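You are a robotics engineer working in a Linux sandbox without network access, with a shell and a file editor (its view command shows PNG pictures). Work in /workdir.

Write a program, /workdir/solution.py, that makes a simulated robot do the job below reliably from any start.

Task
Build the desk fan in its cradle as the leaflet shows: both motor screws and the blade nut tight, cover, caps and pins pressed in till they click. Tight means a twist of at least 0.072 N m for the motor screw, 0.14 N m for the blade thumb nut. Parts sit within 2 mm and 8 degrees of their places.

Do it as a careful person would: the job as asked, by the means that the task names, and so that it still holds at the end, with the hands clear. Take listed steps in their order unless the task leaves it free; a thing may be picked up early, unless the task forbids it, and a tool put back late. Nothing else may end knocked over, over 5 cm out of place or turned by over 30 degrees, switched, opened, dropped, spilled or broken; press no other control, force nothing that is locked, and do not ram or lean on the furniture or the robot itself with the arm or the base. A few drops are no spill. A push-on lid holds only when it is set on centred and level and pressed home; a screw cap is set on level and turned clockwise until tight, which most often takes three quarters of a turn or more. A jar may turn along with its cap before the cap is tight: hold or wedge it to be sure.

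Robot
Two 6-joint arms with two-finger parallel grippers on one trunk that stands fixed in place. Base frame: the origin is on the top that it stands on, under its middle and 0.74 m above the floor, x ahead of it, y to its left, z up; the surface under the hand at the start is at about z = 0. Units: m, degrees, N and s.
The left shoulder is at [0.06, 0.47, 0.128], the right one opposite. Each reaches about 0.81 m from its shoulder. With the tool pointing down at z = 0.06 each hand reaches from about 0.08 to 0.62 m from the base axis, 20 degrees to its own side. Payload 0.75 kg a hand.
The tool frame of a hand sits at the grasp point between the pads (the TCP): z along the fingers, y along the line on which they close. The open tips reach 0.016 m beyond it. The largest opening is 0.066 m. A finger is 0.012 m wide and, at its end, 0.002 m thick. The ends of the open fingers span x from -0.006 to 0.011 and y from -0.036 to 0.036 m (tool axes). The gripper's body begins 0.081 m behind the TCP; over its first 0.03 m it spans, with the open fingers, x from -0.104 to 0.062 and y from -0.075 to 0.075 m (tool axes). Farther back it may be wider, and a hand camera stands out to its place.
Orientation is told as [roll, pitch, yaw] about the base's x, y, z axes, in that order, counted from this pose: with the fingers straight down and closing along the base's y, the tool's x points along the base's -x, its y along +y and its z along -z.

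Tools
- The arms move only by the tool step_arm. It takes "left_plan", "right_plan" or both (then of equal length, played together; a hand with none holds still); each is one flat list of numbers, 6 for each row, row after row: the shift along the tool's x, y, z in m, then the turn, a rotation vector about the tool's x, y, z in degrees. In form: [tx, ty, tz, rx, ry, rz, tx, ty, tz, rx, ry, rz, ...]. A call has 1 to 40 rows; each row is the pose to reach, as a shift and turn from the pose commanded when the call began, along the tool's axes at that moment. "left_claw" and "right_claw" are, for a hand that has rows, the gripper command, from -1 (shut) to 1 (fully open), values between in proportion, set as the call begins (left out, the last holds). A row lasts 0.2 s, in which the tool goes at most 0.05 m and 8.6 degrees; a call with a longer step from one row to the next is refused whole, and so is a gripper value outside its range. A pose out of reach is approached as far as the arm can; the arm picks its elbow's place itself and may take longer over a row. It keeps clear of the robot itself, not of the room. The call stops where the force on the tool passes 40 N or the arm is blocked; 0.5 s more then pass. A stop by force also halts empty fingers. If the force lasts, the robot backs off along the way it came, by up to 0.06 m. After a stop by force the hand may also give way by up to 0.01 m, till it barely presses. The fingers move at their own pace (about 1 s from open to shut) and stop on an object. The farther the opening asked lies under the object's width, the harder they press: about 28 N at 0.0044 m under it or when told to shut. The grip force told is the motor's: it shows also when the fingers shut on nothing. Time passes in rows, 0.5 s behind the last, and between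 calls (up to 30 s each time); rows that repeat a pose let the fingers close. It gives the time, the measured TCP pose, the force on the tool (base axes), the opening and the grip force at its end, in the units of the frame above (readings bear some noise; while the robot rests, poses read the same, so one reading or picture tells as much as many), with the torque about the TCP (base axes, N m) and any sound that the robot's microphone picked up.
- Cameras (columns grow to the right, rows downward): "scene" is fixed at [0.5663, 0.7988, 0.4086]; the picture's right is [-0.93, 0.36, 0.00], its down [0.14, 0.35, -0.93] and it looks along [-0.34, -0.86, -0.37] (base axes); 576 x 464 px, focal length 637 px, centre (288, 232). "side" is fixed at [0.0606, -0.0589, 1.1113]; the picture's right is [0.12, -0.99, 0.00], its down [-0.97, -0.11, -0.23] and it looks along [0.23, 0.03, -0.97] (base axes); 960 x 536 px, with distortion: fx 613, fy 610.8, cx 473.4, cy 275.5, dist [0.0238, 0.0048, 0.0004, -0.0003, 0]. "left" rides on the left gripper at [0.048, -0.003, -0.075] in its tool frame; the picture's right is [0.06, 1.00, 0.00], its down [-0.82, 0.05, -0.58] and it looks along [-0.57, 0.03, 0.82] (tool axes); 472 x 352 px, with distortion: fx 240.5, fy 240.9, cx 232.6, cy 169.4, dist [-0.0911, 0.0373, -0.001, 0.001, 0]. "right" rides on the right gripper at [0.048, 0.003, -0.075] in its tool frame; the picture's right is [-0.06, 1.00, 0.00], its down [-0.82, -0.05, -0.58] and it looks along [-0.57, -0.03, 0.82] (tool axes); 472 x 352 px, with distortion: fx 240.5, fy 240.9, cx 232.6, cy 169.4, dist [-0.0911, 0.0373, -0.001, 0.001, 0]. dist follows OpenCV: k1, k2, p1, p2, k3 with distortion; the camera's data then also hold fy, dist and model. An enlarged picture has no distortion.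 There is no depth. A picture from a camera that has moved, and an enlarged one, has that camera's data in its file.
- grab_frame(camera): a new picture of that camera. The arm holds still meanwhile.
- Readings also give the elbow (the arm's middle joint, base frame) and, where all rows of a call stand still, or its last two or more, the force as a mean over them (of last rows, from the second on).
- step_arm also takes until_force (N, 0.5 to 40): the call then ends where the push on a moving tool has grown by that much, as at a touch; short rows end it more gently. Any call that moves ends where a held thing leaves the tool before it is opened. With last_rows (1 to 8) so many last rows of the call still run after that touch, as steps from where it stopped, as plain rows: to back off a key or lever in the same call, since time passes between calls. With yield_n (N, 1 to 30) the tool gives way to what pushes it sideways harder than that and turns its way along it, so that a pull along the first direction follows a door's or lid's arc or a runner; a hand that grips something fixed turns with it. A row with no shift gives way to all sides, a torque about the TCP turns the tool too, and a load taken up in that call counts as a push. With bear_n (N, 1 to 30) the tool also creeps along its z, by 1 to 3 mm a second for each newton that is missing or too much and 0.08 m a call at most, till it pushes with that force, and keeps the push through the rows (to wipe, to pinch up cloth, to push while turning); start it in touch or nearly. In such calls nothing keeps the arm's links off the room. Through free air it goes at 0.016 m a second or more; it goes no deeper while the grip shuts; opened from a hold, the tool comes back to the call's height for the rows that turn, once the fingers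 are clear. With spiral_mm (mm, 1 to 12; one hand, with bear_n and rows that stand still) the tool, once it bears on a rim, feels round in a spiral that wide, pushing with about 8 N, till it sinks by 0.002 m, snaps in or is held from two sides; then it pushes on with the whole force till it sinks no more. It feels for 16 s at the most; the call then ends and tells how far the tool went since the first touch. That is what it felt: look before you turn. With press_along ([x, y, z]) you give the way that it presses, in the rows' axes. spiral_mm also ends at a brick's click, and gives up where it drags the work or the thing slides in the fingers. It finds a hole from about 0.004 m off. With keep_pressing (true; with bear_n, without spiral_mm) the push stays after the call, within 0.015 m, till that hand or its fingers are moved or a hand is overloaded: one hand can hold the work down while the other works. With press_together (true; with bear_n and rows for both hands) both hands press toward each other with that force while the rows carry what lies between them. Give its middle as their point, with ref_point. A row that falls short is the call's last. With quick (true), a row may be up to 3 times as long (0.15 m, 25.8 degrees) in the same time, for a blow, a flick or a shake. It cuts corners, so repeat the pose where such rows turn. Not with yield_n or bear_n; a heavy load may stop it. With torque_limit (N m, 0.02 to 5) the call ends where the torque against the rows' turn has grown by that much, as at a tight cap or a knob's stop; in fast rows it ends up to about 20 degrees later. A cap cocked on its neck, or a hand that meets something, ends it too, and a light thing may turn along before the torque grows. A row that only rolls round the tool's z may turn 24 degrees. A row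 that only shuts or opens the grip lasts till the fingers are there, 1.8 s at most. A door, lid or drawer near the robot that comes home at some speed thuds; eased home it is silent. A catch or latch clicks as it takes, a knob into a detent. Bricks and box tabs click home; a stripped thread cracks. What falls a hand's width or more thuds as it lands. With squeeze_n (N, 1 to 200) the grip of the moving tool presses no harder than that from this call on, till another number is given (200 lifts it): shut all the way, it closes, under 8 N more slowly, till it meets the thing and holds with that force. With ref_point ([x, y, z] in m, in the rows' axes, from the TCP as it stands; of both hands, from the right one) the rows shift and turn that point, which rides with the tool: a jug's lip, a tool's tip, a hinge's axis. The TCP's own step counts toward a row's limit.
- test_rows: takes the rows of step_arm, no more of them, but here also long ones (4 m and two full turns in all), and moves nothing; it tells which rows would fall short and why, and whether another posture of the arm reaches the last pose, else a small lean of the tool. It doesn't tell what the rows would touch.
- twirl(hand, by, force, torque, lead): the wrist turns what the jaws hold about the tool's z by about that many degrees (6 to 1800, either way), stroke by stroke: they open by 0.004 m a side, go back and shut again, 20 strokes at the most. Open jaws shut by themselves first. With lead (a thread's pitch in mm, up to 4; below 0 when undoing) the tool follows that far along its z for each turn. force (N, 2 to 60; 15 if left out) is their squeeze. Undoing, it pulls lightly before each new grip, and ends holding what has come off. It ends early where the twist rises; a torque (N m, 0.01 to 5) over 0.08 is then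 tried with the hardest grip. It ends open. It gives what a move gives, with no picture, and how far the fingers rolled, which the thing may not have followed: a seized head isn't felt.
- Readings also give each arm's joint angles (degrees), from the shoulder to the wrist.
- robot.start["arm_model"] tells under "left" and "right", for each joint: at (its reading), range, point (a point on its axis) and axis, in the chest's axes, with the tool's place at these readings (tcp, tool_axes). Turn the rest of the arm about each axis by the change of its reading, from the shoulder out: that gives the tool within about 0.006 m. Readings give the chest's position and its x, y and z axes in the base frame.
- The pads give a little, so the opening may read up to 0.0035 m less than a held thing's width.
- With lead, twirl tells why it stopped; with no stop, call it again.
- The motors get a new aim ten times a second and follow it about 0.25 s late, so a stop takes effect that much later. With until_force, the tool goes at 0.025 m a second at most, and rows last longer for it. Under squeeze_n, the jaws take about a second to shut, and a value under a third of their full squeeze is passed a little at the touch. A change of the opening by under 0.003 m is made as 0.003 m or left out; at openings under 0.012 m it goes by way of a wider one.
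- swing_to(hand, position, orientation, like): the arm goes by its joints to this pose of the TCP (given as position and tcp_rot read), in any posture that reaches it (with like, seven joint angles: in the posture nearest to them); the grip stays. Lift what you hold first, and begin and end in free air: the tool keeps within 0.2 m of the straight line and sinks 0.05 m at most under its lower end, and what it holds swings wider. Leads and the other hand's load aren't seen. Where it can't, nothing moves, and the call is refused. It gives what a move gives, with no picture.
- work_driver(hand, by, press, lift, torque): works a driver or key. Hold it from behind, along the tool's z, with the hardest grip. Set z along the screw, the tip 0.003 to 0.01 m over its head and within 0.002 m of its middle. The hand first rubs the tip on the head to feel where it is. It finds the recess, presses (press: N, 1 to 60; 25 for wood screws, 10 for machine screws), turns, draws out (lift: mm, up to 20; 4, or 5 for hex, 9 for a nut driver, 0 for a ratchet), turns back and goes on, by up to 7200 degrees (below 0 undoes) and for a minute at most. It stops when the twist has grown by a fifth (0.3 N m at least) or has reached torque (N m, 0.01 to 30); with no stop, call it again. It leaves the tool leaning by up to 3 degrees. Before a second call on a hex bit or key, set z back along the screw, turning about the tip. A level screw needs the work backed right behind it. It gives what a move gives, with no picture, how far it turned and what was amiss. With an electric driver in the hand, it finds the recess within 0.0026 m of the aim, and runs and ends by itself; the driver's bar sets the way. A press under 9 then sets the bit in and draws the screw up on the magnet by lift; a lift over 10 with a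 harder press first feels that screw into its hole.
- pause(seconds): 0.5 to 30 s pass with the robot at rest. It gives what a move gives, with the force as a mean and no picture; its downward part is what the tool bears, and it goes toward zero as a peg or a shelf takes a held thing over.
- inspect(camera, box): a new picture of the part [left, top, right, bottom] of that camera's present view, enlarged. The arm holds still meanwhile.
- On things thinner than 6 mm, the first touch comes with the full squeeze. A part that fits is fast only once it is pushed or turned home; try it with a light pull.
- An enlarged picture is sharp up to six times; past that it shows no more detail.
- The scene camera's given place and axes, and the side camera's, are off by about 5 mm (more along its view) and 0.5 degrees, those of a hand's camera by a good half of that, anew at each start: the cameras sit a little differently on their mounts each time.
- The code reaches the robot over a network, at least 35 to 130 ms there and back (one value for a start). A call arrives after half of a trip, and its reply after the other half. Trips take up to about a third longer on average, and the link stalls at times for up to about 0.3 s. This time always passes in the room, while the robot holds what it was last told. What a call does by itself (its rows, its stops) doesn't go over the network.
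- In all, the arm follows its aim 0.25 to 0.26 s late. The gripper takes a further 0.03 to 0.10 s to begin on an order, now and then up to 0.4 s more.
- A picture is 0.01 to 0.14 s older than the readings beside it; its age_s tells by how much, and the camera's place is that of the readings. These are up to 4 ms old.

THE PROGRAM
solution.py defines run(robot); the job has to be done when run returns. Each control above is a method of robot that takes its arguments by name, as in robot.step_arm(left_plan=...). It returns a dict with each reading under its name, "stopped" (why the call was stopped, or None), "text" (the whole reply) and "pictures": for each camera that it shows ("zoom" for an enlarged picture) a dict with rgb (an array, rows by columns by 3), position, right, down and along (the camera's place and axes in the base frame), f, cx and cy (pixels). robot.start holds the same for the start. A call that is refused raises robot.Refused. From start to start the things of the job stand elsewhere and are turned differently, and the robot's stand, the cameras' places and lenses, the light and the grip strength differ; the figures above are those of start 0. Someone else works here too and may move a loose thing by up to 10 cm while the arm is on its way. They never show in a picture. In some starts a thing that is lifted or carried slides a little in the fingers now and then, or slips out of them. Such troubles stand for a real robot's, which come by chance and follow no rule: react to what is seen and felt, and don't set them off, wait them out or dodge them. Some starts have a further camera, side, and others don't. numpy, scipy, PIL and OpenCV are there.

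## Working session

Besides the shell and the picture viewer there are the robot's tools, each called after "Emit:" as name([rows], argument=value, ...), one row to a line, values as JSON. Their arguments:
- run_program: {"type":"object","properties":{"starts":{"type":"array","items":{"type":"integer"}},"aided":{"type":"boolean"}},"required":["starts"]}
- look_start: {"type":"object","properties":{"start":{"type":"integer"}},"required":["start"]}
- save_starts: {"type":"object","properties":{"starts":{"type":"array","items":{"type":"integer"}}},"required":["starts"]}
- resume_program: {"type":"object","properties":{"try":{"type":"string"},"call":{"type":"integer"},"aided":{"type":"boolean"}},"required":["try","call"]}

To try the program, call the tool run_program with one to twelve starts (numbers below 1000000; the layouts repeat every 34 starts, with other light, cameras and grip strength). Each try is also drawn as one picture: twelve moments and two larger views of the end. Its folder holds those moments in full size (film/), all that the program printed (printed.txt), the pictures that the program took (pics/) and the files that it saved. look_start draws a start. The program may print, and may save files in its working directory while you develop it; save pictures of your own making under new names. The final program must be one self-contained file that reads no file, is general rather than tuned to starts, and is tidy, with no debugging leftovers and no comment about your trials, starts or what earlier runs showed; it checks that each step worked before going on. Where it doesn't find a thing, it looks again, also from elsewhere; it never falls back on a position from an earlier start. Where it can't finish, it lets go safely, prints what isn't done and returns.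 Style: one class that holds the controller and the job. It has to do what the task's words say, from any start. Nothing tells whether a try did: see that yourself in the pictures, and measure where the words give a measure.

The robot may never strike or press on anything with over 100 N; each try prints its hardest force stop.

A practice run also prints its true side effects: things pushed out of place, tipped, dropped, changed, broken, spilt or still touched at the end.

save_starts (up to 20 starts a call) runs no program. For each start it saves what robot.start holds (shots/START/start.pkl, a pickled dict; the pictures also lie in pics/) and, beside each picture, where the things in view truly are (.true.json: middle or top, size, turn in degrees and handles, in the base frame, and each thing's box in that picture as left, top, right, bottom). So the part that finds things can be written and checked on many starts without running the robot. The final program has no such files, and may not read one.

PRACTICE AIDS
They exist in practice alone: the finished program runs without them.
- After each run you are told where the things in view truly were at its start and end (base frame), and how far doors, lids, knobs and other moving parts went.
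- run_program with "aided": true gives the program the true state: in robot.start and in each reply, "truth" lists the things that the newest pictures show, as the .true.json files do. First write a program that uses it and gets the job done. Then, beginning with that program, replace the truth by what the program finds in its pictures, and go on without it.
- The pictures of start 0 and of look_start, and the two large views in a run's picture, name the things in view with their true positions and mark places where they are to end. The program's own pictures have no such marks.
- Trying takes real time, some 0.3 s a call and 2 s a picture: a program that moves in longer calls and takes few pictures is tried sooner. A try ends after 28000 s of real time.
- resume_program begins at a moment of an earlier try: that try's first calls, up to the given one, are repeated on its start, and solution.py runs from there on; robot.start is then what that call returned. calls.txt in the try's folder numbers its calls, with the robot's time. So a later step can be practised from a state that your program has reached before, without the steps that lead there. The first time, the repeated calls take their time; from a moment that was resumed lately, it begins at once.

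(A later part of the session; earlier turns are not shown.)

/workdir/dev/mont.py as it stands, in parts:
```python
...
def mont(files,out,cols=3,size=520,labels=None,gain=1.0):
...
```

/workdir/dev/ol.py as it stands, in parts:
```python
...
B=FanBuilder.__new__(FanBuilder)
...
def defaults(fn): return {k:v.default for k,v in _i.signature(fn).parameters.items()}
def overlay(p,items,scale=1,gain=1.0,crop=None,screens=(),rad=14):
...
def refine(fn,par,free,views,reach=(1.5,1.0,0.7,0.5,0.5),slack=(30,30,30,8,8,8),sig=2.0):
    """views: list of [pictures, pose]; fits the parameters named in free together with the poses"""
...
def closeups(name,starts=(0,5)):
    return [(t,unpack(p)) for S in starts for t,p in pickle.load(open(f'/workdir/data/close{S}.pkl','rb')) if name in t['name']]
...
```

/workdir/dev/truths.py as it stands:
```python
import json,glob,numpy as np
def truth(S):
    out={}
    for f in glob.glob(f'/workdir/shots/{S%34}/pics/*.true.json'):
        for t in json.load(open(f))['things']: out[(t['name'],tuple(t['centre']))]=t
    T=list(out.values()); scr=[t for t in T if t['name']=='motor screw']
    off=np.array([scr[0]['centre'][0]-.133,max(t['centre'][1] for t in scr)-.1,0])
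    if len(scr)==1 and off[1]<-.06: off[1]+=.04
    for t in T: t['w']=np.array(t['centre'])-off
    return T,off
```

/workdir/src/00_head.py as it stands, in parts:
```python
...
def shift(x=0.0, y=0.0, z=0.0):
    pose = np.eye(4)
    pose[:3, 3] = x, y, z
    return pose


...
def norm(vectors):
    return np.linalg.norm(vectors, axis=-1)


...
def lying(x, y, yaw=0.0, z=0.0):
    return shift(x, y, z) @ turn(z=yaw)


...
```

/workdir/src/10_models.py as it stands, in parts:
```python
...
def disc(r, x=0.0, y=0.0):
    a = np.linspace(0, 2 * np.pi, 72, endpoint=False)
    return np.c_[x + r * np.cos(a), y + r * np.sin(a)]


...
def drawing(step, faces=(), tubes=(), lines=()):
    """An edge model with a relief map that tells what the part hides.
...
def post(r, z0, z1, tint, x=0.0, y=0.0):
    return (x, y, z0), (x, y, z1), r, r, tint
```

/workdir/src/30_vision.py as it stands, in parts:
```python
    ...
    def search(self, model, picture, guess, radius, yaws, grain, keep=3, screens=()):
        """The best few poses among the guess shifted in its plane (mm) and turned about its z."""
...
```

View /workdir/v/a.png

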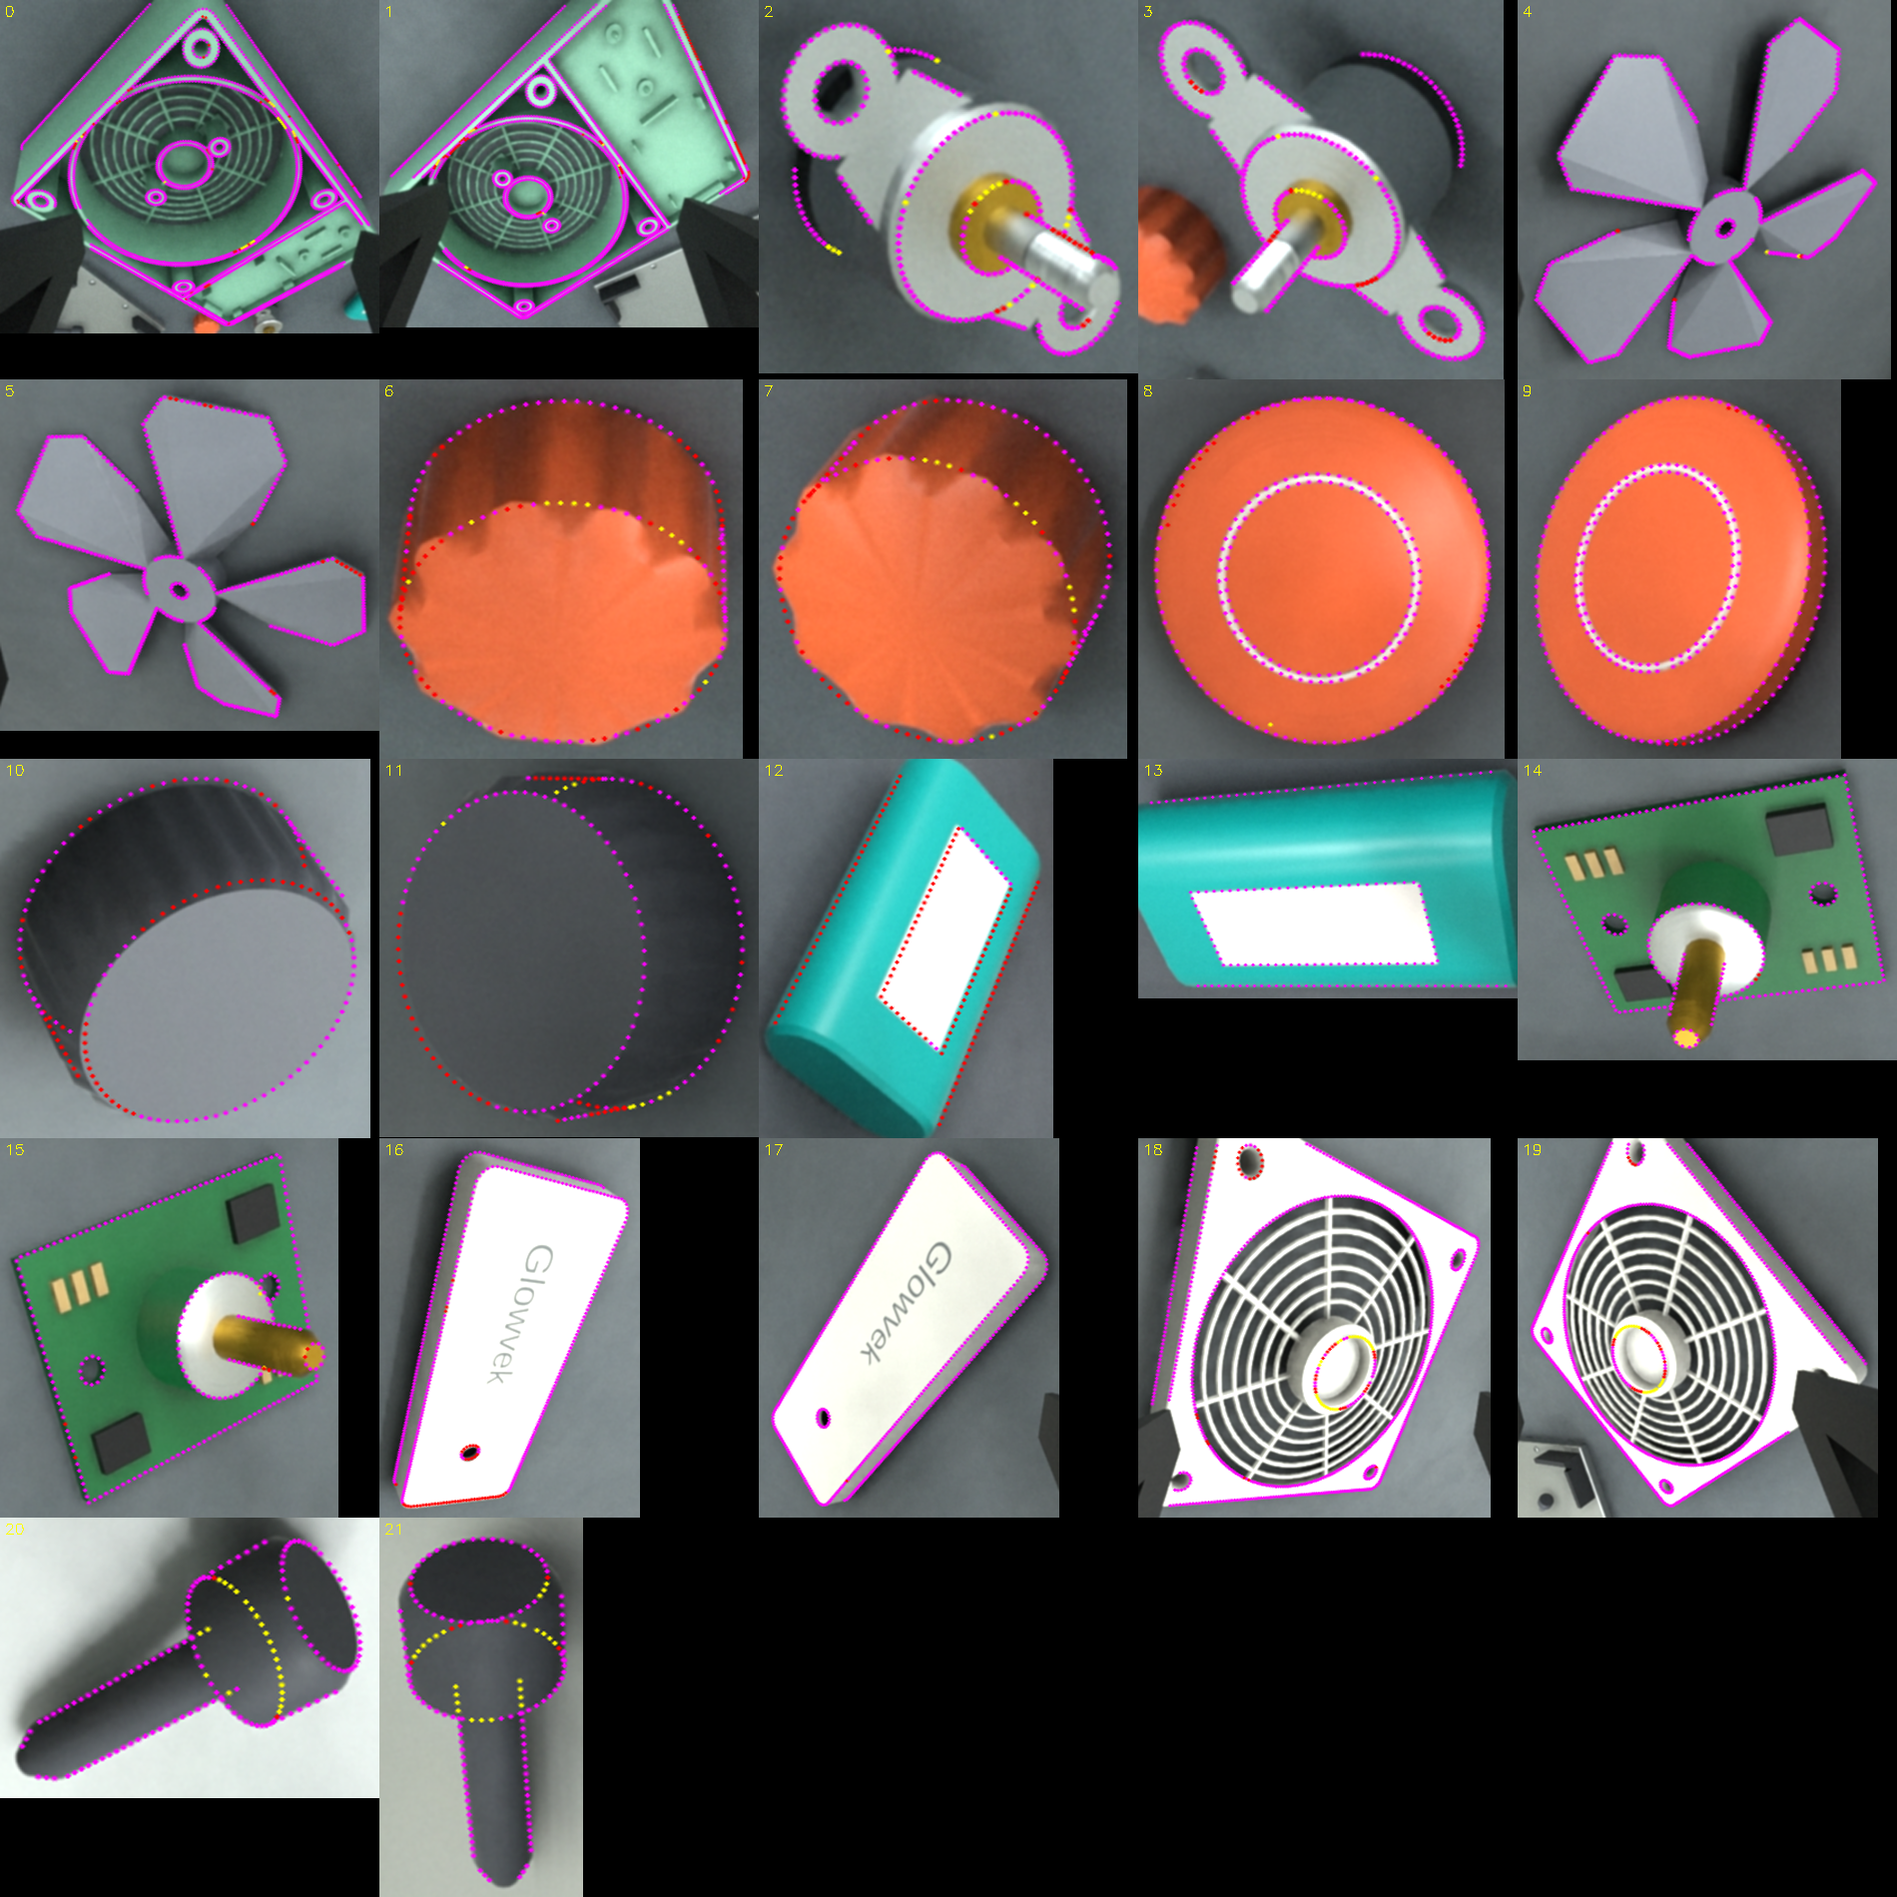

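```bash
cd /workdir; python - <<'E'
import sys; sys.path.insert(0,'/workdir/dev')
from truths import *
for S in range(24):
    if S==1: continue
    T,off=truth(S); P=[t for t in T if t['name']=='push pin']; o=[]
    for t in P:
        x,y,z=t['w']*1000
        near=[u['name'].split()[-1] for u in T if u is not t and 'screw' not in u['name'] and np.linalg.norm((u['w']-t['w'])[:2])<max(u['size'][:2])/2+.022]
        tag='C' if abs(x)<92 and abs(y)<124 else 'R' if 105<x<162 and abs(y)<130 else ''
        if tag or near or t['tilt']!=80 or round(z)!=5: o.append(f"{tag}({x:.0f},{y:.0f},{z:.0f} t{t['tilt']}){near or ''}")
    print(S,*o)
E
cat >> exp/m1.py <<'E'
E
cat > exp/m2.py <<'E'
import sys; sys.path.insert(0,'/workdir/dev'); sys.path.insert(0,'/workdir/exp')
from m1 import *
def lobed(r,a,n=10):
    t=np.linspace(0,2*np.pi,120,endpoint=False); return (r+a*np.cos(n*t))[:,None]*np.c_[np.cos(t),np.sin(t)]
def nut(r=12.4,a=.6,zt=14,rb=12.6,ab=.4,rt=12.8): return drawing(1,[(zt,ORANGE,lobed(r,a)),(0,ORANGE,lobed(rb,ab))],[post(rt,0,zt,ORANGE)])
V=[]
for S in(0,5):
  for t,p in closeups('nut',(S,)):
    m=nut(); r=max([B.fit(m,[p],g,(8,8,3,1,1,5),2) for g in B.search(m,p,lying(*t['w'][:2]),6,range(0,36,3),.6)],key=lambda r:r.count); V.append([[p],r.pose])
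par=refine(nut,defaults(nut),['r','a','rb','ab','rt'],V,slack=(8,8,.5,1,1,5)); m=nut(**par)
ims=[overlay(v[0][0],[(m,v[1])],crop=12) for v in V[:3]]
def screw(rh=4.5,z1=12,z2=15.8,zt=17,rt=3.6,rs=2.5,rp=6.8,zp=9,ri=3.3):
    return drawing(.6,[(zt,None,disc(rh-.3))],[post(rh,z1,z2,ANY),post(rs,zp,z1,LIGHT)],[(LIGHT,*np.c_[disc(rt),[zt]*72]),(ANY,*np.c_[disc(rh),[z2]*72]),(ANY,*np.c_[disc(rh),[z1]*72]),(ANY,*np.c_[disc(rp),[zp]*72])])
C=closeups('screw',(0,)); V=[]
for k in(0,3):
    P=[p for t,p in C[k:k+3]]; t=C[k][0]; r=B.fit(screw(),P,shift(*t['w'][:2],.021),(3,3,1,1,1,.1),2); V.append([P,r.pose])
par=refine(screw,defaults(screw),['rh','z1','z2','rt','rs','zp'],V,slack=(3,3,1,1,1,.1)); print([v[1][:3,3]*1000 for v in V])
ims+=[overlay(p,[(screw(**par),V[0][1])],crop=12) for p in V[0][0]]
mont(ims,'/workdir/v/a.png',6,280)
E
python exp/m2.py | sed 's/np.float64//g'
```

```text
0 C(91,-24,5 t80) C(-6,-51,13 t80) C(15,42,13 t80) R(122,-56,11 t80)
2 R(151,-122,8 t64)
3 C(24,61,13 t80)
4 C(-4,-65,13 t80)
5 C(-45,5,13 t80)
6 (229,-316,5 t80)['rotor'] C(-51,-62,13 t80) (163,111,7 t93)
7 (86,-340,16 t80)['cap']
8 R(145,15,11 t80) C(38,3,13 t80)
9 C(33,31,13 t80)
10 C(-41,-47,13 t80) R(136,-79,11 t80)
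11 (183,344,5 t80)['nut'] C(-91,-73,5 t80) C(28,61,13 t80) C(90,3,5 t80)
12 (146,-290,9 t100)['rotor'] C(15,14,13 t80)
13 C(-29,-23,13 t80) C(-89,79,5 t80) C(-3,71,13 t80)
14 R(111,7,5 t80) C(5,-59,13 t80) C(34,51,13 t80)
15 C(5,2,13 t80) C(-17,-50,13 t80) (-2,-139,5 t80)['guard']
16 (139,-314,5 t80)['rotor'] C(-40,2,13 t80)
17 C(-72,-123,5 t80)
18 C(0,12,13 t80) (232,-299,11 t63)['rotor'] (185,-320,5 t80)['rotor']
19 C(-20,-18,13 t80) C(-38,-81,13 t80)
20
21 C(60,73,13 t80) (102,72,16 t180)
22 C(-87,4,5 t80)
23 C(15,39,13 t80) (164,-116,7 t93)
r=12.40(0.03), a=0.58(0.02), rb=11.86(0.07), ab=0.32(0.07), rt=12.78(0.03) | share [0.93, 0.66, 0.74, 0.94, 0.65, 0.66]
rh=4.49(0.02), z1=12.90(0.07), z2=16.05(0.06), rt=3.67(0.02), rs=2.50(2.00), zp=7.72(0.09) | share [0.71, 0.67]
[array([133.05, 100.63,  21.55]), array([133.1 ,  60.4 ,  21.16])]
```

View /workdir/v/a.png

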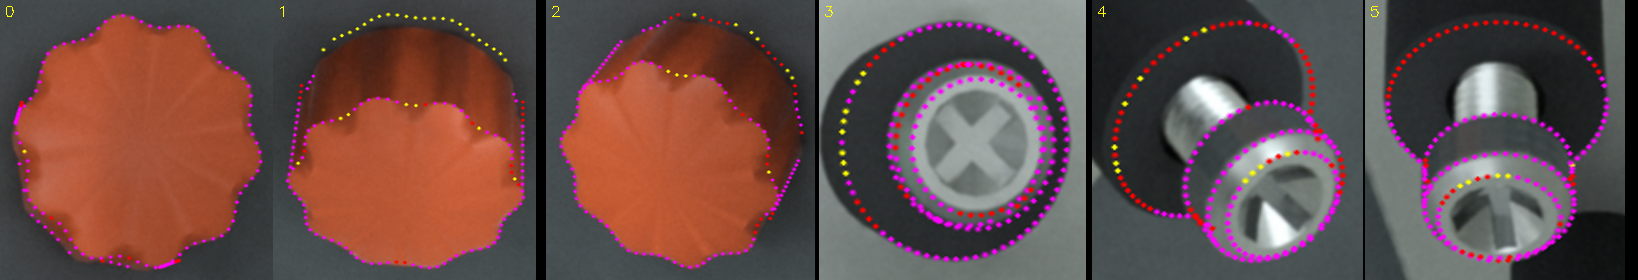

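```bash
cd /workdir && ls && wc -l src/*.py dev/*.py && cat src/00_head.py src/10_models.py src/12_parts.py src/15_tables.py
```

```text
ck
data
dev
exp
pics
runs
shots
solution.py
src
start0
v
  131 src/00_head.py
   60 src/10_models.py
   15 src/12_parts.py
   40 src/15_tables.py
  243 src/20_robot.py
  169 src/30_vision.py
  108 src/40_look.py
   41 src/42_survey.py
   69 dev/lib.py
   31 dev/meas.py
   13 dev/mont.py
   60 dev/off.py
   78 dev/ol.py
   20 dev/plot.py
   40 dev/run.py
   10 dev/truths.py
 1128 total
"""Builds the desk fan in its cradle, in the order of the leaflet.

The arms' readings are too rough for the fits, so every grasp and every
insertion is steered by the hand cameras: edge models of the parts are fitted
to enlarged pictures, which gives the pose of the target and of the held part
relative to the fingers.

Poses are 4 x 4 matrices in metres. Part drawings are in millimetres.
"""
import itertools
from types import SimpleNamespace

import cv2
import numpy as np
from scipy.spatial.transform import Rotation

MM, DEG = 1e-3, np.pi / 180
UNITS = np.array([MM, MM, MM, DEG, DEG, DEG])
DOWN = np.diag([-1.0, 1.0, -1.0, 1.0])


# ---------------------------------------------------------------- geometry

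def shift(x=0.0, y=0.0, z=0.0):
    pose = np.eye(4)
    pose[:3, 3] = x, y, z
    return pose


def turn(x=0.0, y=0.0, z=0.0):
    """The turn by a rotation vector in degrees."""
    return motion(np.radians([0, 0, 0, x, y, z]))


def motion(step):
    """The pose of a shift (m) and a rotation vector (rad)."""
    pose = shift(*step[:3])
    pose[:3, :3] = cv2.Rodrigues(np.array(step[3:], float))[0]
    return pose


def step_of(pose):
    return np.r_[pose[:3, 3], Rotation.from_matrix(pose[:3, :3]).as_rotvec()]


def inverse(pose):
    back = np.eye(4)
    back[:3, :3] = pose[:3, :3].T
    back[:3, 3] = -pose[:3, :3].T @ pose[:3, 3]
    return back


def apply(pose, points):
    return np.asarray(points) @ pose[:3, :3].T + pose[:3, 3]


def norm(vectors):
    return np.linalg.norm(vectors, axis=-1)


def unit(vectors):
    return vectors / np.maximum(norm(vectors), 1e-12)[..., None]


def heading(pose):
    return np.degrees(np.arctan2(pose[1, 0], pose[0, 0]))


def tilt(pose):
    return np.degrees(np.arccos(np.clip(pose[2, 2], -1, 1)))


def lying(x, y, yaw=0.0, z=0.0):
    return shift(x, y, z) @ turn(z=yaw)


def raised(pose, height):
    return shift(z=height) @ pose


def blend(start, end, share):
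    return start @ motion(step_of(inverse(start) @ end) * share)


def hinge(axis, angles):
    poses = np.tile(np.eye(4), np.shape(angles) + (1, 1))
    a, b = (axis + 1) % 3, (axis + 2) % 3
    poses[..., a, a] = poses[..., b, b] = np.cos(angles)
    poses[..., b, a], poses[..., a, b] = np.sin(angles), -np.sin(angles)
    return poses


# -------------------------------------------------------------------- arms
# Joint angles are in radians and count the same way round for both arms.

AXES, CRANK = (2, 1, 1, 0, 1, 0), 0.05955
LINKS = (shift(), shift(), shift(CRANK, 0, 0.3) @ turn(y=-90), shift(0.3), shift(), shift())
FLANGE = shift(0.1997) @ turn(y=90)
LOWEST = np.radians([-150, -60, 20, -150, 14, -166])
HIGHEST = np.radians([150, 66, 165, 150, 120, 166])


def chain(base, angles):
    """The frames of the six joints and of the tool, for one or many postures."""
    frames, frame = [], base
    for link, axis, angle in zip(LINKS, AXES, np.moveaxis(np.asarray(angles), -1, 0)):
        frame = frame @ link @ hinge(axis, angle)
        frames.append(frame)
    return np.stack(frames + [frame @ FLANGE], -3)


def jacobian(frames, point):
    axes = frames[np.arange(6), :3, AXES]
    return np.r_[np.cross(axes, point - frames[:6, :3, 3]).T, axes.T]


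def posture(base, pose):
    """The joint angles that reach the tool pose, or None."""
    wrist = inverse(base) @ pose @ inverse(FLANGE)
    (x, y, z), upper = wrist[:3, 3], np.hypot(CRANK, 0.3)
    cosine = (x * x + y * y + z * z - upper ** 2 - 0.09) / (0.6 * upper)
    if abs(cosine) > 1:
        return None
    bend, crank, waist = np.arccos(cosine), np.arctan2(CRANK, 0.3), np.arctan2(y, x)
    lift = np.arctan2(np.hypot(x, y), z) - np.arctan2(0.3 * np.sin(bend), upper + 0.3 * cosine)
    rest = hinge(1, np.pi / 2 - lift - bend) @ hinge(2, -waist) @ wrist
    angles = np.array([waist, lift - crank, bend + crank, np.arctan2(rest[1, 0], -rest[2, 0]),
                       np.arccos(np.clip(rest[0, 0], -1, 1)), np.arctan2(rest[0, 1], rest[0, 2])])
    return angles if (angles > LOWEST).all() and (angles < HIGHEST).all() else None


# ------------------------------------------------------------ part drawings
# A tint is the mix of red, green and blue in which a face stands out from
# what lies beyond its edge.

LIGHT, DARK = (0.3, 0.4, 0.3), (-0.3, -0.4, -0.3)
GREEN, ORANGE, TEAL = (-1, 1, 0), (0.7, -0.35, -0.35), (-1, 0.5, 0.5)
BRASS, ROSY, BLUE = (0.7, 0.3, -1), (1, 0, 0), (-0.7, -0.3, 1)
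ANY = (0, 0, 0)


def disc(r, x=0.0, y=0.0):
    a = np.linspace(0, 2 * np.pi, 72, endpoint=False)
    return np.c_[x + r * np.cos(a), y + r * np.sin(a)]


def oblong(x0, x1, y0, y1, r=0.0):
    x0, x1, y0, y1 = min(x0, x1), max(x0, x1), min(y0, y1), max(y0, y1)
    arcs = np.split(disc(r), 4)
    corners = [(x1 - r, y1 - r), (x0 + r, y1 - r), (x0 + r, y0 + r), (x1 - r, y0 + r)]
    return np.vstack([np.vstack([arcs[i], arcs[(i + 1) % 4][:1]]) + c for i, c in enumerate(corners)])


def drawing(step, faces=(), tubes=(), lines=()):
    """An edge model with a relief map that tells what the part hides.

    faces: (height, tint, outline, holes...), seen from above; no tint, no edges.
    tubes: (start, end, start radius, end radius, tint), seen by their outlines.
    lines: (tint, points...), with the face on their left.
    """
    lines = list(lines)
    for z, tint, outline, *holes in faces:
        if tint is not None:
            for loop in [outline] + [hole[::-1] for hole in holes]:
                lines.append((tint, *np.c_[np.vstack([loop, loop[:1]]), np.full(len(loop) + 1, z)]))
    points, tangents, tints = [np.zeros((0, 3))], [np.zeros((0, 3))], []
    for tint, *path in lines:
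        path = np.array(path, float)
        run = np.r_[0, np.cumsum(norm(np.diff(path, axis=0)))]
        count = max(int(round(run[-1] / step)), 2)
        at = (np.arange(count) + 0.5) * run[-1] / count
        piece = np.searchsorted(run, at) - 1
        along = unit(path[piece + 1] - path[piece])
        points.append(path[piece] + along * (at - run[piece])[:, None])
        tangents.append(along)
        tints += [tint] * count
    relief = np.full((800, 800), -np.inf, np.float32)
    for z, _, *loops in sorted(faces, key=lambda face: face[0]):
        mask = np.zeros(relief.shape, np.uint8)
        cv2.fillPoly(mask, [np.round((loop * 2 + 400) * 16).astype(np.int32) for loop in loops], 1, shift=4)
        relief[cv2.erode(mask, np.ones((3, 3), np.uint8)) > 0] = z * MM
    tubes = [(np.array(a) * MM, np.array(b) * MM, ra * MM, rb * MM, tint) for a, b, ra, rb, tint in tubes]
    points = np.vstack(points) * MM
    return SimpleNamespace(points=points, tangents=np.vstack(tangents), tints=np.array(tints, float).reshape(-1, 3),
                           tubes=tubes, relief=relief, step=step * MM, top=max(float(relief.max()), 0.0))


def post(r, z0, z1, tint, x=0.0, y=0.0):
    return (x, y, z0), (x, y, z1), r, r, tint



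def cradle_drawing():
    faces, tubes, lines = [(8, LIGHT, oblong(-79.5, 79.5, -111.5, 111.5)), (5.8, LIGHT, oblong(116.9, 149.2, -118, 118))], [], []
    for a, b in itertools.product((1, -1), repeat=2):
        bracket = np.array([(77.65, 68.4), (77.65, 106.8), (40.4, 106.8), (40.4, 99.95), (70.8, 99.95), (70.8, 68.4)]) * (a, b)
        faces += [(8, DARK, bracket[::a * b]), (17, None, bracket)]
        lines.append((DARK, *np.c_[bracket[:3], [24.2] * 3][::a * b]))
    for y in range(-100, 101, 40):
        faces += [(30, None, disc(6.8, 133.05, y)), (5.8, DARK, disc(6.8, 133.05, y))]
        tubes.append(post(6.8, 5.8, 30, DARK, 133.05, y))
    return drawing(2.5, faces, tubes, lines)


CRADLE = cradle_drawing()


# A finger as a wedge of half spaces (x, y from the pad outward, z | limit), a little oversize.
FINGER_WEDGE = np.array([[1, 0, 0.39, 0.0158], [-1, 0, 0.39, 0.0100], [0, -1, -0.09, -0.0002],
                         [0, 1, 0.42, 0.0100], [0, 1, 0, 0.028], [1, 0, 0, 0.032], [0, 0, 1, 0.0172],
                         [0, 0, -1, 0.09]])
# The robot as balls (frame, x, y, z, radius in mm); a finger's y counts from its pad.
BODY = np.array([(1, 0, 0, z, 55) for z in (110, 180, 250, 300)] + [(2, 0, 0, 0, 55)]
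                + [(2, x, 0, 0, 40) for x in range(60, 301, 48)] + [(6, 0, 0, z, 42) for z in (-160, -120)]
                + [(6, x, y, -86, 20) for x in (-8, 8) for y in range(-60, 61, 24)]
                + [(6, 51, 0, -74, 19), (6, 35, 0, -100, 22), (6, -55, 0, -135, 32)]
                + [(6, x, y, z, 22) for x, z in ((-98, -113), (-76, -116), (-92, -138)) for y in (-10, 10)], float)
FINGER = np.array([(x * (3.5 + 0.3 * back) + 3, 1 + 0.21 * back, 14.5 - back, 1.8 + 0.21 * back)
                   for back in (0, 4, 9, 15, 23, 33, 46, 62) for x in (-1, 0, 1)])
# How far (degrees) friction lets each joint trail its aim.
PLAY = np.radians([0.1, 0.65, 0.3, 0.13, 0.15, 0.13])
PARKED = np.radians([-50, -18, 112, 0, 80, 0])
# How far (mm, degrees) an arm's stand, its joint zeros and its camera may be off.
DOUBT = np.r_[np.array([60, 60, 2, 0.5, 0.5, 1.2]) * UNITS, np.radians([0.01, 0.4, 0.4, 3, 2.5, 2.5]),
              np.array([3, 3, 3.5, 0.25, 0.25, 0.25]) * UNITS]

# The bench round the cradle as blocks: x, y, yaw, half length, half width, corner radius, top (mm).
BENCH = {
    "back wall": [(925, 0, 0, 500, 1500, 0, 2000)],
    "side wall": [(0, -1097, 0, 1500, 500, 0, 2000)],
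    "leaflet": [(400, -5, 0, 192 - 32 * i, 225, 0, 54 * (i + 1)) for i in range(5)],
    "spares": [(360, 450, 0, 62, 150, 0, 55)],
    "stand": [(45, 427, 0, 105, 42, 0, 72), (78, 425, 0, 18, 18, 18, 205)],
    "plate": [(0, 0, 0, 79.5, 111.5, 0, 8)],
    "brackets": [(x * a, y * b, 0, dx, dy, 0, 24.2) for a in (1, -1) for b in (1, -1)
                 for x, y, dx, dy in ((74.2, 87.6, 3.5, 19.2), (59, 103.4, 18.6, 3.5))],
    "rack": [(133, 0, 0, 16, 118, 0, 6)] + [(133, y, 0, 7, 7, 7, 38 if y > 50 else 32) for y in range(-100, 101, 40)],
}
SPOTS = [(x, y) for i, y in enumerate((0.4, 0.23, 0.07, -0.1, -0.26, -0.4, -0.53))
         for x in (-0.23, -0.07, 0.11, 0.28)[::(-1) ** i]
         if not (x > 0.2 and abs(y) < 0.15 or x < 0 and y > 0.3 or x < -0.2 and y < -0.3)] + [(-0.18, -0.52)]


class Trouble(Exception):
    """A step didn't work out."""
```

```bash
cd /workdir && cat src/20_robot.py
```

```text
class FanBuilder:
    def __init__(self, robot):
        self.robot, self.reply = robot, robot.start
        self.random = np.random.default_rng(0)
        self.blocks = {name: np.array(blocks, float) for name, blocks in BENCH.items()}
        self.blocks["driver"] = np.array([(-5.5, 424, 0, 23, 23, 4, 228)])
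        self.left, self.right = self.arms = [self.new_arm("left", 1), self.new_arm("right", -1)]
        self.note(robot.start)
        self.note_stands()

    def new_arm(self, name, side):
        lens = self.reply["pictures"][name]
        arm = SimpleNamespace(name=name, side=side, stand=shift(0.06, side * 0.47, 0.128), load=None, claw=1.0,
                              signs=np.array([-side, 1, 1, -side, 1, -side]), aim=self.told_pose(name),
                              lag=np.array([PLAY, -PLAY]), way=np.zeros(6, int), errors=np.zeros(18), sights=[],
                              size=np.array(lens["rgb"].shape[1::-1]), lens=lens, lost_aim=False)
        arm.told_mount = inverse(arm.aim) @ self.told_camera(lens)
        arm.base, arm.zeros, arm.mount = self.geometry(arm, arm.errors)
        return arm

    # -------------------------------------------------------------- readings

    def told_pose(self, name):
        pose = shift(*self.reply[name + "_position"])
        pose[:3, :3] = Rotation.from_euler("xyz", self.reply[name + "_tcp_rot"], degrees=True).as_matrix()
        return pose @ DOWN

    @staticmethod
    def told_camera(shot):
        pose = shift(*shot["position"])
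        pose[:3, :3] = Rotation.from_matrix(np.c_[shot["right"], shot["down"], shot["along"]]).as_matrix()
        return pose

    @staticmethod
    def geometry(arm, errors):
        """The shoulder's pose in the cradle's frame, the joint zeros and the camera's mount."""
        return shift(-0.293, 0.02) @ arm.stand @ motion(errors[:6]), errors[6:12], arm.told_mount @ motion(errors[12:])

    def told_angles(self, arm, pose):
        """The read joint angles, sharpened by a read tool pose."""
        angles = np.radians(np.delete(self.reply[arm.name + "_joint angles"], 2)) * arm.signs
        frames = chain(arm.stand, angles)
        miss = np.r_[pose[:3, 3] - frames[6, :3, 3], step_of(pose @ inverse(frames[6]))[3:]]
        weight = np.array([20, 20, 20, 3, 3, 3])
        rows = np.r_[jacobian(frames, pose[:3, 3]) * weight[:, None], np.eye(6)]
        return angles + np.linalg.lstsq(rows, np.r_[miss * weight, np.zeros(6)], rcond=None)[0]

    def note(self, reply):
        self.reply = reply
        for arm in self.arms:
            arm.read = self.told_angles(arm, self.told_pose(arm.name))
            arm.width = reply[arm.name + "_width"]
        return reply

    def note_stands(self):
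        middle = (self.left.base[:2, 3] + self.right.base[:2, 3]) / 2 / MM
        self.blocks["pole"] = np.array([(middle[0] - 60, middle[1], 0, 58, 58, 58, 40),
                                        (middle[0] - 70, middle[1], 0, 40, 30, 10, 2000)])
        for arm in self.arms:
            x, y = arm.base[:2, 3] / MM
            self.blocks[arm.name + " base"] = np.array([(x, y, 0, 104, 104, 90, 25), (x, y, 0, 72, 72, 72, 160),
                                                        (x - 140, y, 0, 60, 50, 0, 90)])

    @staticmethod
    def angles(arm):
        return arm.read + arm.zeros

    def tool(self, arm):
        """Where the tool truly is, in the cradle's frame."""
        return chain(arm.base, self.angles(arm))[6]

    def other(self, arm):
        return self.right if arm is self.left else self.left

    # ------------------------------------------------------------ clearances

    def balls(self, arm, angles, width, load):
        """Centres (posture, ball) and radii of the arm's body, then its fingers, then its load."""
        fingers = np.vstack([(FINGER * MM + (0, width / 2, 0, 0)) * (1, side, 1, 1) for side in (1, -1)])
        balls = [BODY[:, 1:] * MM, fingers]
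        if load is not None:
            balls.append(np.c_[apply(load.pose, load.part.balls[:, :3]), load.part.balls[:, 3]])
        balls = np.vstack(balls)
        owners = np.r_[BODY[:, 0], np.full(len(balls) - len(BODY), 6)].astype(int)
        frames = chain(arm.base, np.atleast_2d(angles))[:, owners]
        return np.einsum("nbij,bj->nbi", frames[..., :3, :3], balls[:, :3]) + frames[..., :3, 3], balls[:, 3]

    def gaps(self, centres, ignore=()):
        """The distance from each point to the nearest block."""
        blocks = np.vstack([blocks for name, blocks in self.blocks.items() if name not in ignore])
        x, y, yaw, length, width, corner, top = (blocks * (MM, MM, DEG, MM, MM, MM, MM)).T
        dx, dy = centres[..., :1] - x, centres[..., 1:2] - y
        u = np.abs(dx * np.cos(yaw) + dy * np.sin(yaw)) - length + corner
        v = np.abs(dy * np.cos(yaw) - dx * np.sin(yaw)) - width + corner
        beside = np.hypot(np.maximum(u, 0), np.maximum(v, 0)) + np.minimum(np.maximum(u, v), 0) - corner
        above = centres[..., 2:] - top
        inside = np.minimum(np.maximum(beside, above), 0)
        return (np.hypot(np.maximum(beside, 0), np.maximum(above, 0)) + inside).min(-1)

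    def clearance(self, arm, angles, width=None, load=None, touching=None, alone=False):
        """For each posture the least gaps of the arm's body and of its fingers with their load.

        touching: the blocks that fingers and load may touch, as they then may the table.
        """
        centres, radii = self.balls(arm, angles, arm.width if width is None else width, load)
        count = len(BODY)
        body = np.minimum(self.gaps(centres[:, :count]), centres[:, :count, 2])
        tips = self.gaps(centres[:, count:], touching or ())
        gaps = np.c_[body, np.minimum(tips, centres[:, count:, 2]) if touching is None else tips] - radii
        hand, upper = slice(11, None), slice(0, 3)
        own = norm(centres[:, hand, None] - centres[:, None, upper]) - radii[hand, None] - radii[upper]
        gaps[:, hand] = np.minimum(gaps[:, hand], own.min(2))
        if not alone:
            mate = self.other(arm)
            others, sizes = self.balls(mate, self.angles(mate), mate.width, mate.load)
            near = norm(others[0, :, None] - centres[:, 13]).min(1) < 0.5
            if near.any():
                apart = norm(centres[:, :, None] - others[0, near]) - sizes[near] - radii[:, None]
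                gaps = np.minimum(gaps, apart.min(2) - 8 * MM)
        gaps[:, 0] = 1
        return gaps[:, :count].min(1), gaps[:, count:].min(1)

    def room(self, arm, angles, **options):
        return np.minimum(*self.clearance(arm, angles, load=arm.load, **options))

    # ---------------------------------------------------------------- moving

    @staticmethod
    def spread_out(arm, corners, stride):
        """Postures along the joint-space path, at most a stride (m, or 3 rad per m) apart."""
        path = [corners[0]]
        for start, end in zip(corners, corners[1:]):
            tools = chain(arm.base, np.linspace(start, end, 9))[:, 6]
            turns = norm(np.diff(tools[:, :3, :3], axis=0).reshape(8, 9)) / np.sqrt(2)
            longest = max(norm(np.diff(tools[:, :3, 3], axis=0)).max(), turns.max() / 3, np.abs(end - start).max() / 32)
            path += list(np.linspace(start, end, int(8 * longest / stride) + 2)[1:])

    def route(self, arm, goal, margin=18 * MM):
        """The corners of a free joint-space path to the goal."""
        start = self.angles(arm)
        ends = self.room(arm, [start, goal])

        def free(corners):
            path = self.spread_out(arm, corners, 0.02)
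            away = [np.abs(path - end).max(1) * 0.08 for end in (start, goal)]
            needed = np.minimum(margin, np.minimum(ends[0] + away[0], ends[1] + away[1]) - 2 * MM)
            return (self.room(arm, path) > needed).all()

        def lifted(angles, height):
            higher = posture(arm.base, raised(chain(arm.base, angles)[6], height))
            return angles - (0, height * 2, 0, 0, 0, 0) if higher is None else higher

        ways = [[]] + [[lifted(start, a), lifted(goal, b)] for a, b in
                       ((0.04, 0.04), (0.1, 0.04), (0.04, 0.1), (0.1, 0.1), (0.18, 0.18))]
        for way in ways:
            if free([start, *way, goal]):
                return [start, *way, goal]
        found = []
        for attempt in range(400):
            first, last = ways[1 + attempt % 5]
            count = 1 + attempt // 5 % 2
            between = np.linspace(first, last, count + 2)[1:-1] + self.random.normal(0, 0.15 + attempt / 800, (count, 6))
            corners = [start, first, *np.clip(between, LOWEST, HIGHEST), last, goal]
            if self.room(arm, corners[2:-2]).min() > margin and free(corners):
                found.append(corners)
                if len(found) == 4:
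                    break
        if not found:
            raise Trouble(f"no free way for the {arm.name} arm")
        return min(found, key=lambda corners: norm(np.diff(corners, axis=0)).sum())

    def drive(self, arm, path, push=0.0, rest=0, learn=True, **options):
        """Runs through the postures, each joint aimed ahead by what friction holds it back."""
        aims, before = [], self.angles(arm)
        for angles in path:
            change = angles - before
            arm.way = np.where(np.abs(change) > 0.08 * DEG, change > 0, arm.way).astype(int)
            aims.append(angles - arm.zeros - arm.lag[arm.way, range(6)])
            before = np.where(np.abs(change) > 0.08 * DEG, angles, before)
        aims[-1] = aims[-1] + push
        poses = [arm.aim]
        for pose in chain(arm.stand, aims + aims[-1:] * rest)[:, 6]:
            step = step_of(inverse(poses[-1]) @ pose)
            count = int(max(norm(step[:3]) / 0.049, norm(step[3:]) / (8.5 * DEG))) + 1
            poses += [blend(poses[-1], pose, (i + 1) / count) for i in range(count)]
        poses = poses[1:]
        while poses:
            rows = [step_of(inverse(arm.aim) @ pose) / (1, 1, 1, DEG, DEG, DEG) for pose in poses[:40]]
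            rows = list(itertools.takewhile(lambda row: norm(row[3:]) < 165, rows))
            reply = self.note(self.robot.step_arm(**{arm.name + "_plan": np.ravel(rows).tolist()}, **options))
            arm.aim, poses = poses[len(rows) - 1], poses[len(rows):]
            if reply["stopped"]:
                for each in self.arms:
                    each.aim = self.told_pose(each.name)
                raise Trouble(reply["stopped"])
        if learn:
            miss = np.clip(self.angles(arm) - path[-1], -1.2 * DEG, 1.2 * DEG)
            arm.lag[arm.way, range(6)] += 0.55 * miss
            arm.lag[1 - arm.way, range(6)] += 0.25 * miss
            middle, play = arm.lag.mean(0), np.clip((arm.lag[0] - arm.lag[1]) / 2, 0.5 * PLAY, 1.6 * PLAY)
            arm.lag = np.array([middle + play, middle - play])

    def travel(self, arm, pose, rest=1):
        """Takes the tool to the pose through free air."""
        goal = pose if np.ndim(pose) == 1 else posture(arm.base, pose)
        if goal is None:
            raise Trouble(f"out of the {arm.name} arm's reach")
        path = self.spread_out(arm, self.route(arm, goal), 0.04)
        ease = [path[-1] + (path[-2] - path[-1]) * 0.25] if len(path) > 2 else []
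        self.drive(arm, [*path[1:-1], *ease, goal], rest=rest)

    def line(self, arm, pose, stride):
        start = self.tool(arm)
        step = step_of(inverse(start) @ pose)
        count = int(max(norm(step[:3]), norm(step[3:]) / 4) / stride) + 1
        path = [posture(arm.base, blend(start, pose, (i + 1) / count)) for i in range(count)]
        if path[-1] is None:
            raise Trouble(f"out of the {arm.name} arm's reach")
        return [angles for angles in path if angles is not None]

    def glide(self, arm, pose, stride=0.012, **options):
        """Takes the tool straight to the pose."""
        self.drive(arm, self.line(arm, pose, stride), **options)

    def settle(self, arm, pose, within=0.5, point=(0, 0, 0), height=1.2, tries=12):
        """Nudges the arm till a point of the tool is that near (mm) to its place, sideways and in height."""
        for _ in range(tries):
            miss = (apply(self.tool(arm), point) - apply(pose, point)) / MM
            if norm(miss[:2]) < within and abs(miss[2]) < height:
                break
            self.glide(arm, pose, rest=1)
        return norm((apply(self.tool(arm), point) - apply(pose, point))[:2]) / MM

    def set_claw(self, arm, width, **options):
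        arm.claw = float(np.clip(width / 0.033 - 1, -1, 1))
        still = {arm.name + "_plan": [0.0] * 6, arm.name + "_claw": arm.claw}
        self.note(self.robot.step_arm(**still, **options))

    def park(self, arm):
        self.travel(arm, PARKED * (arm.side, 1, 1, 1, 1, 1), rest=0)
```

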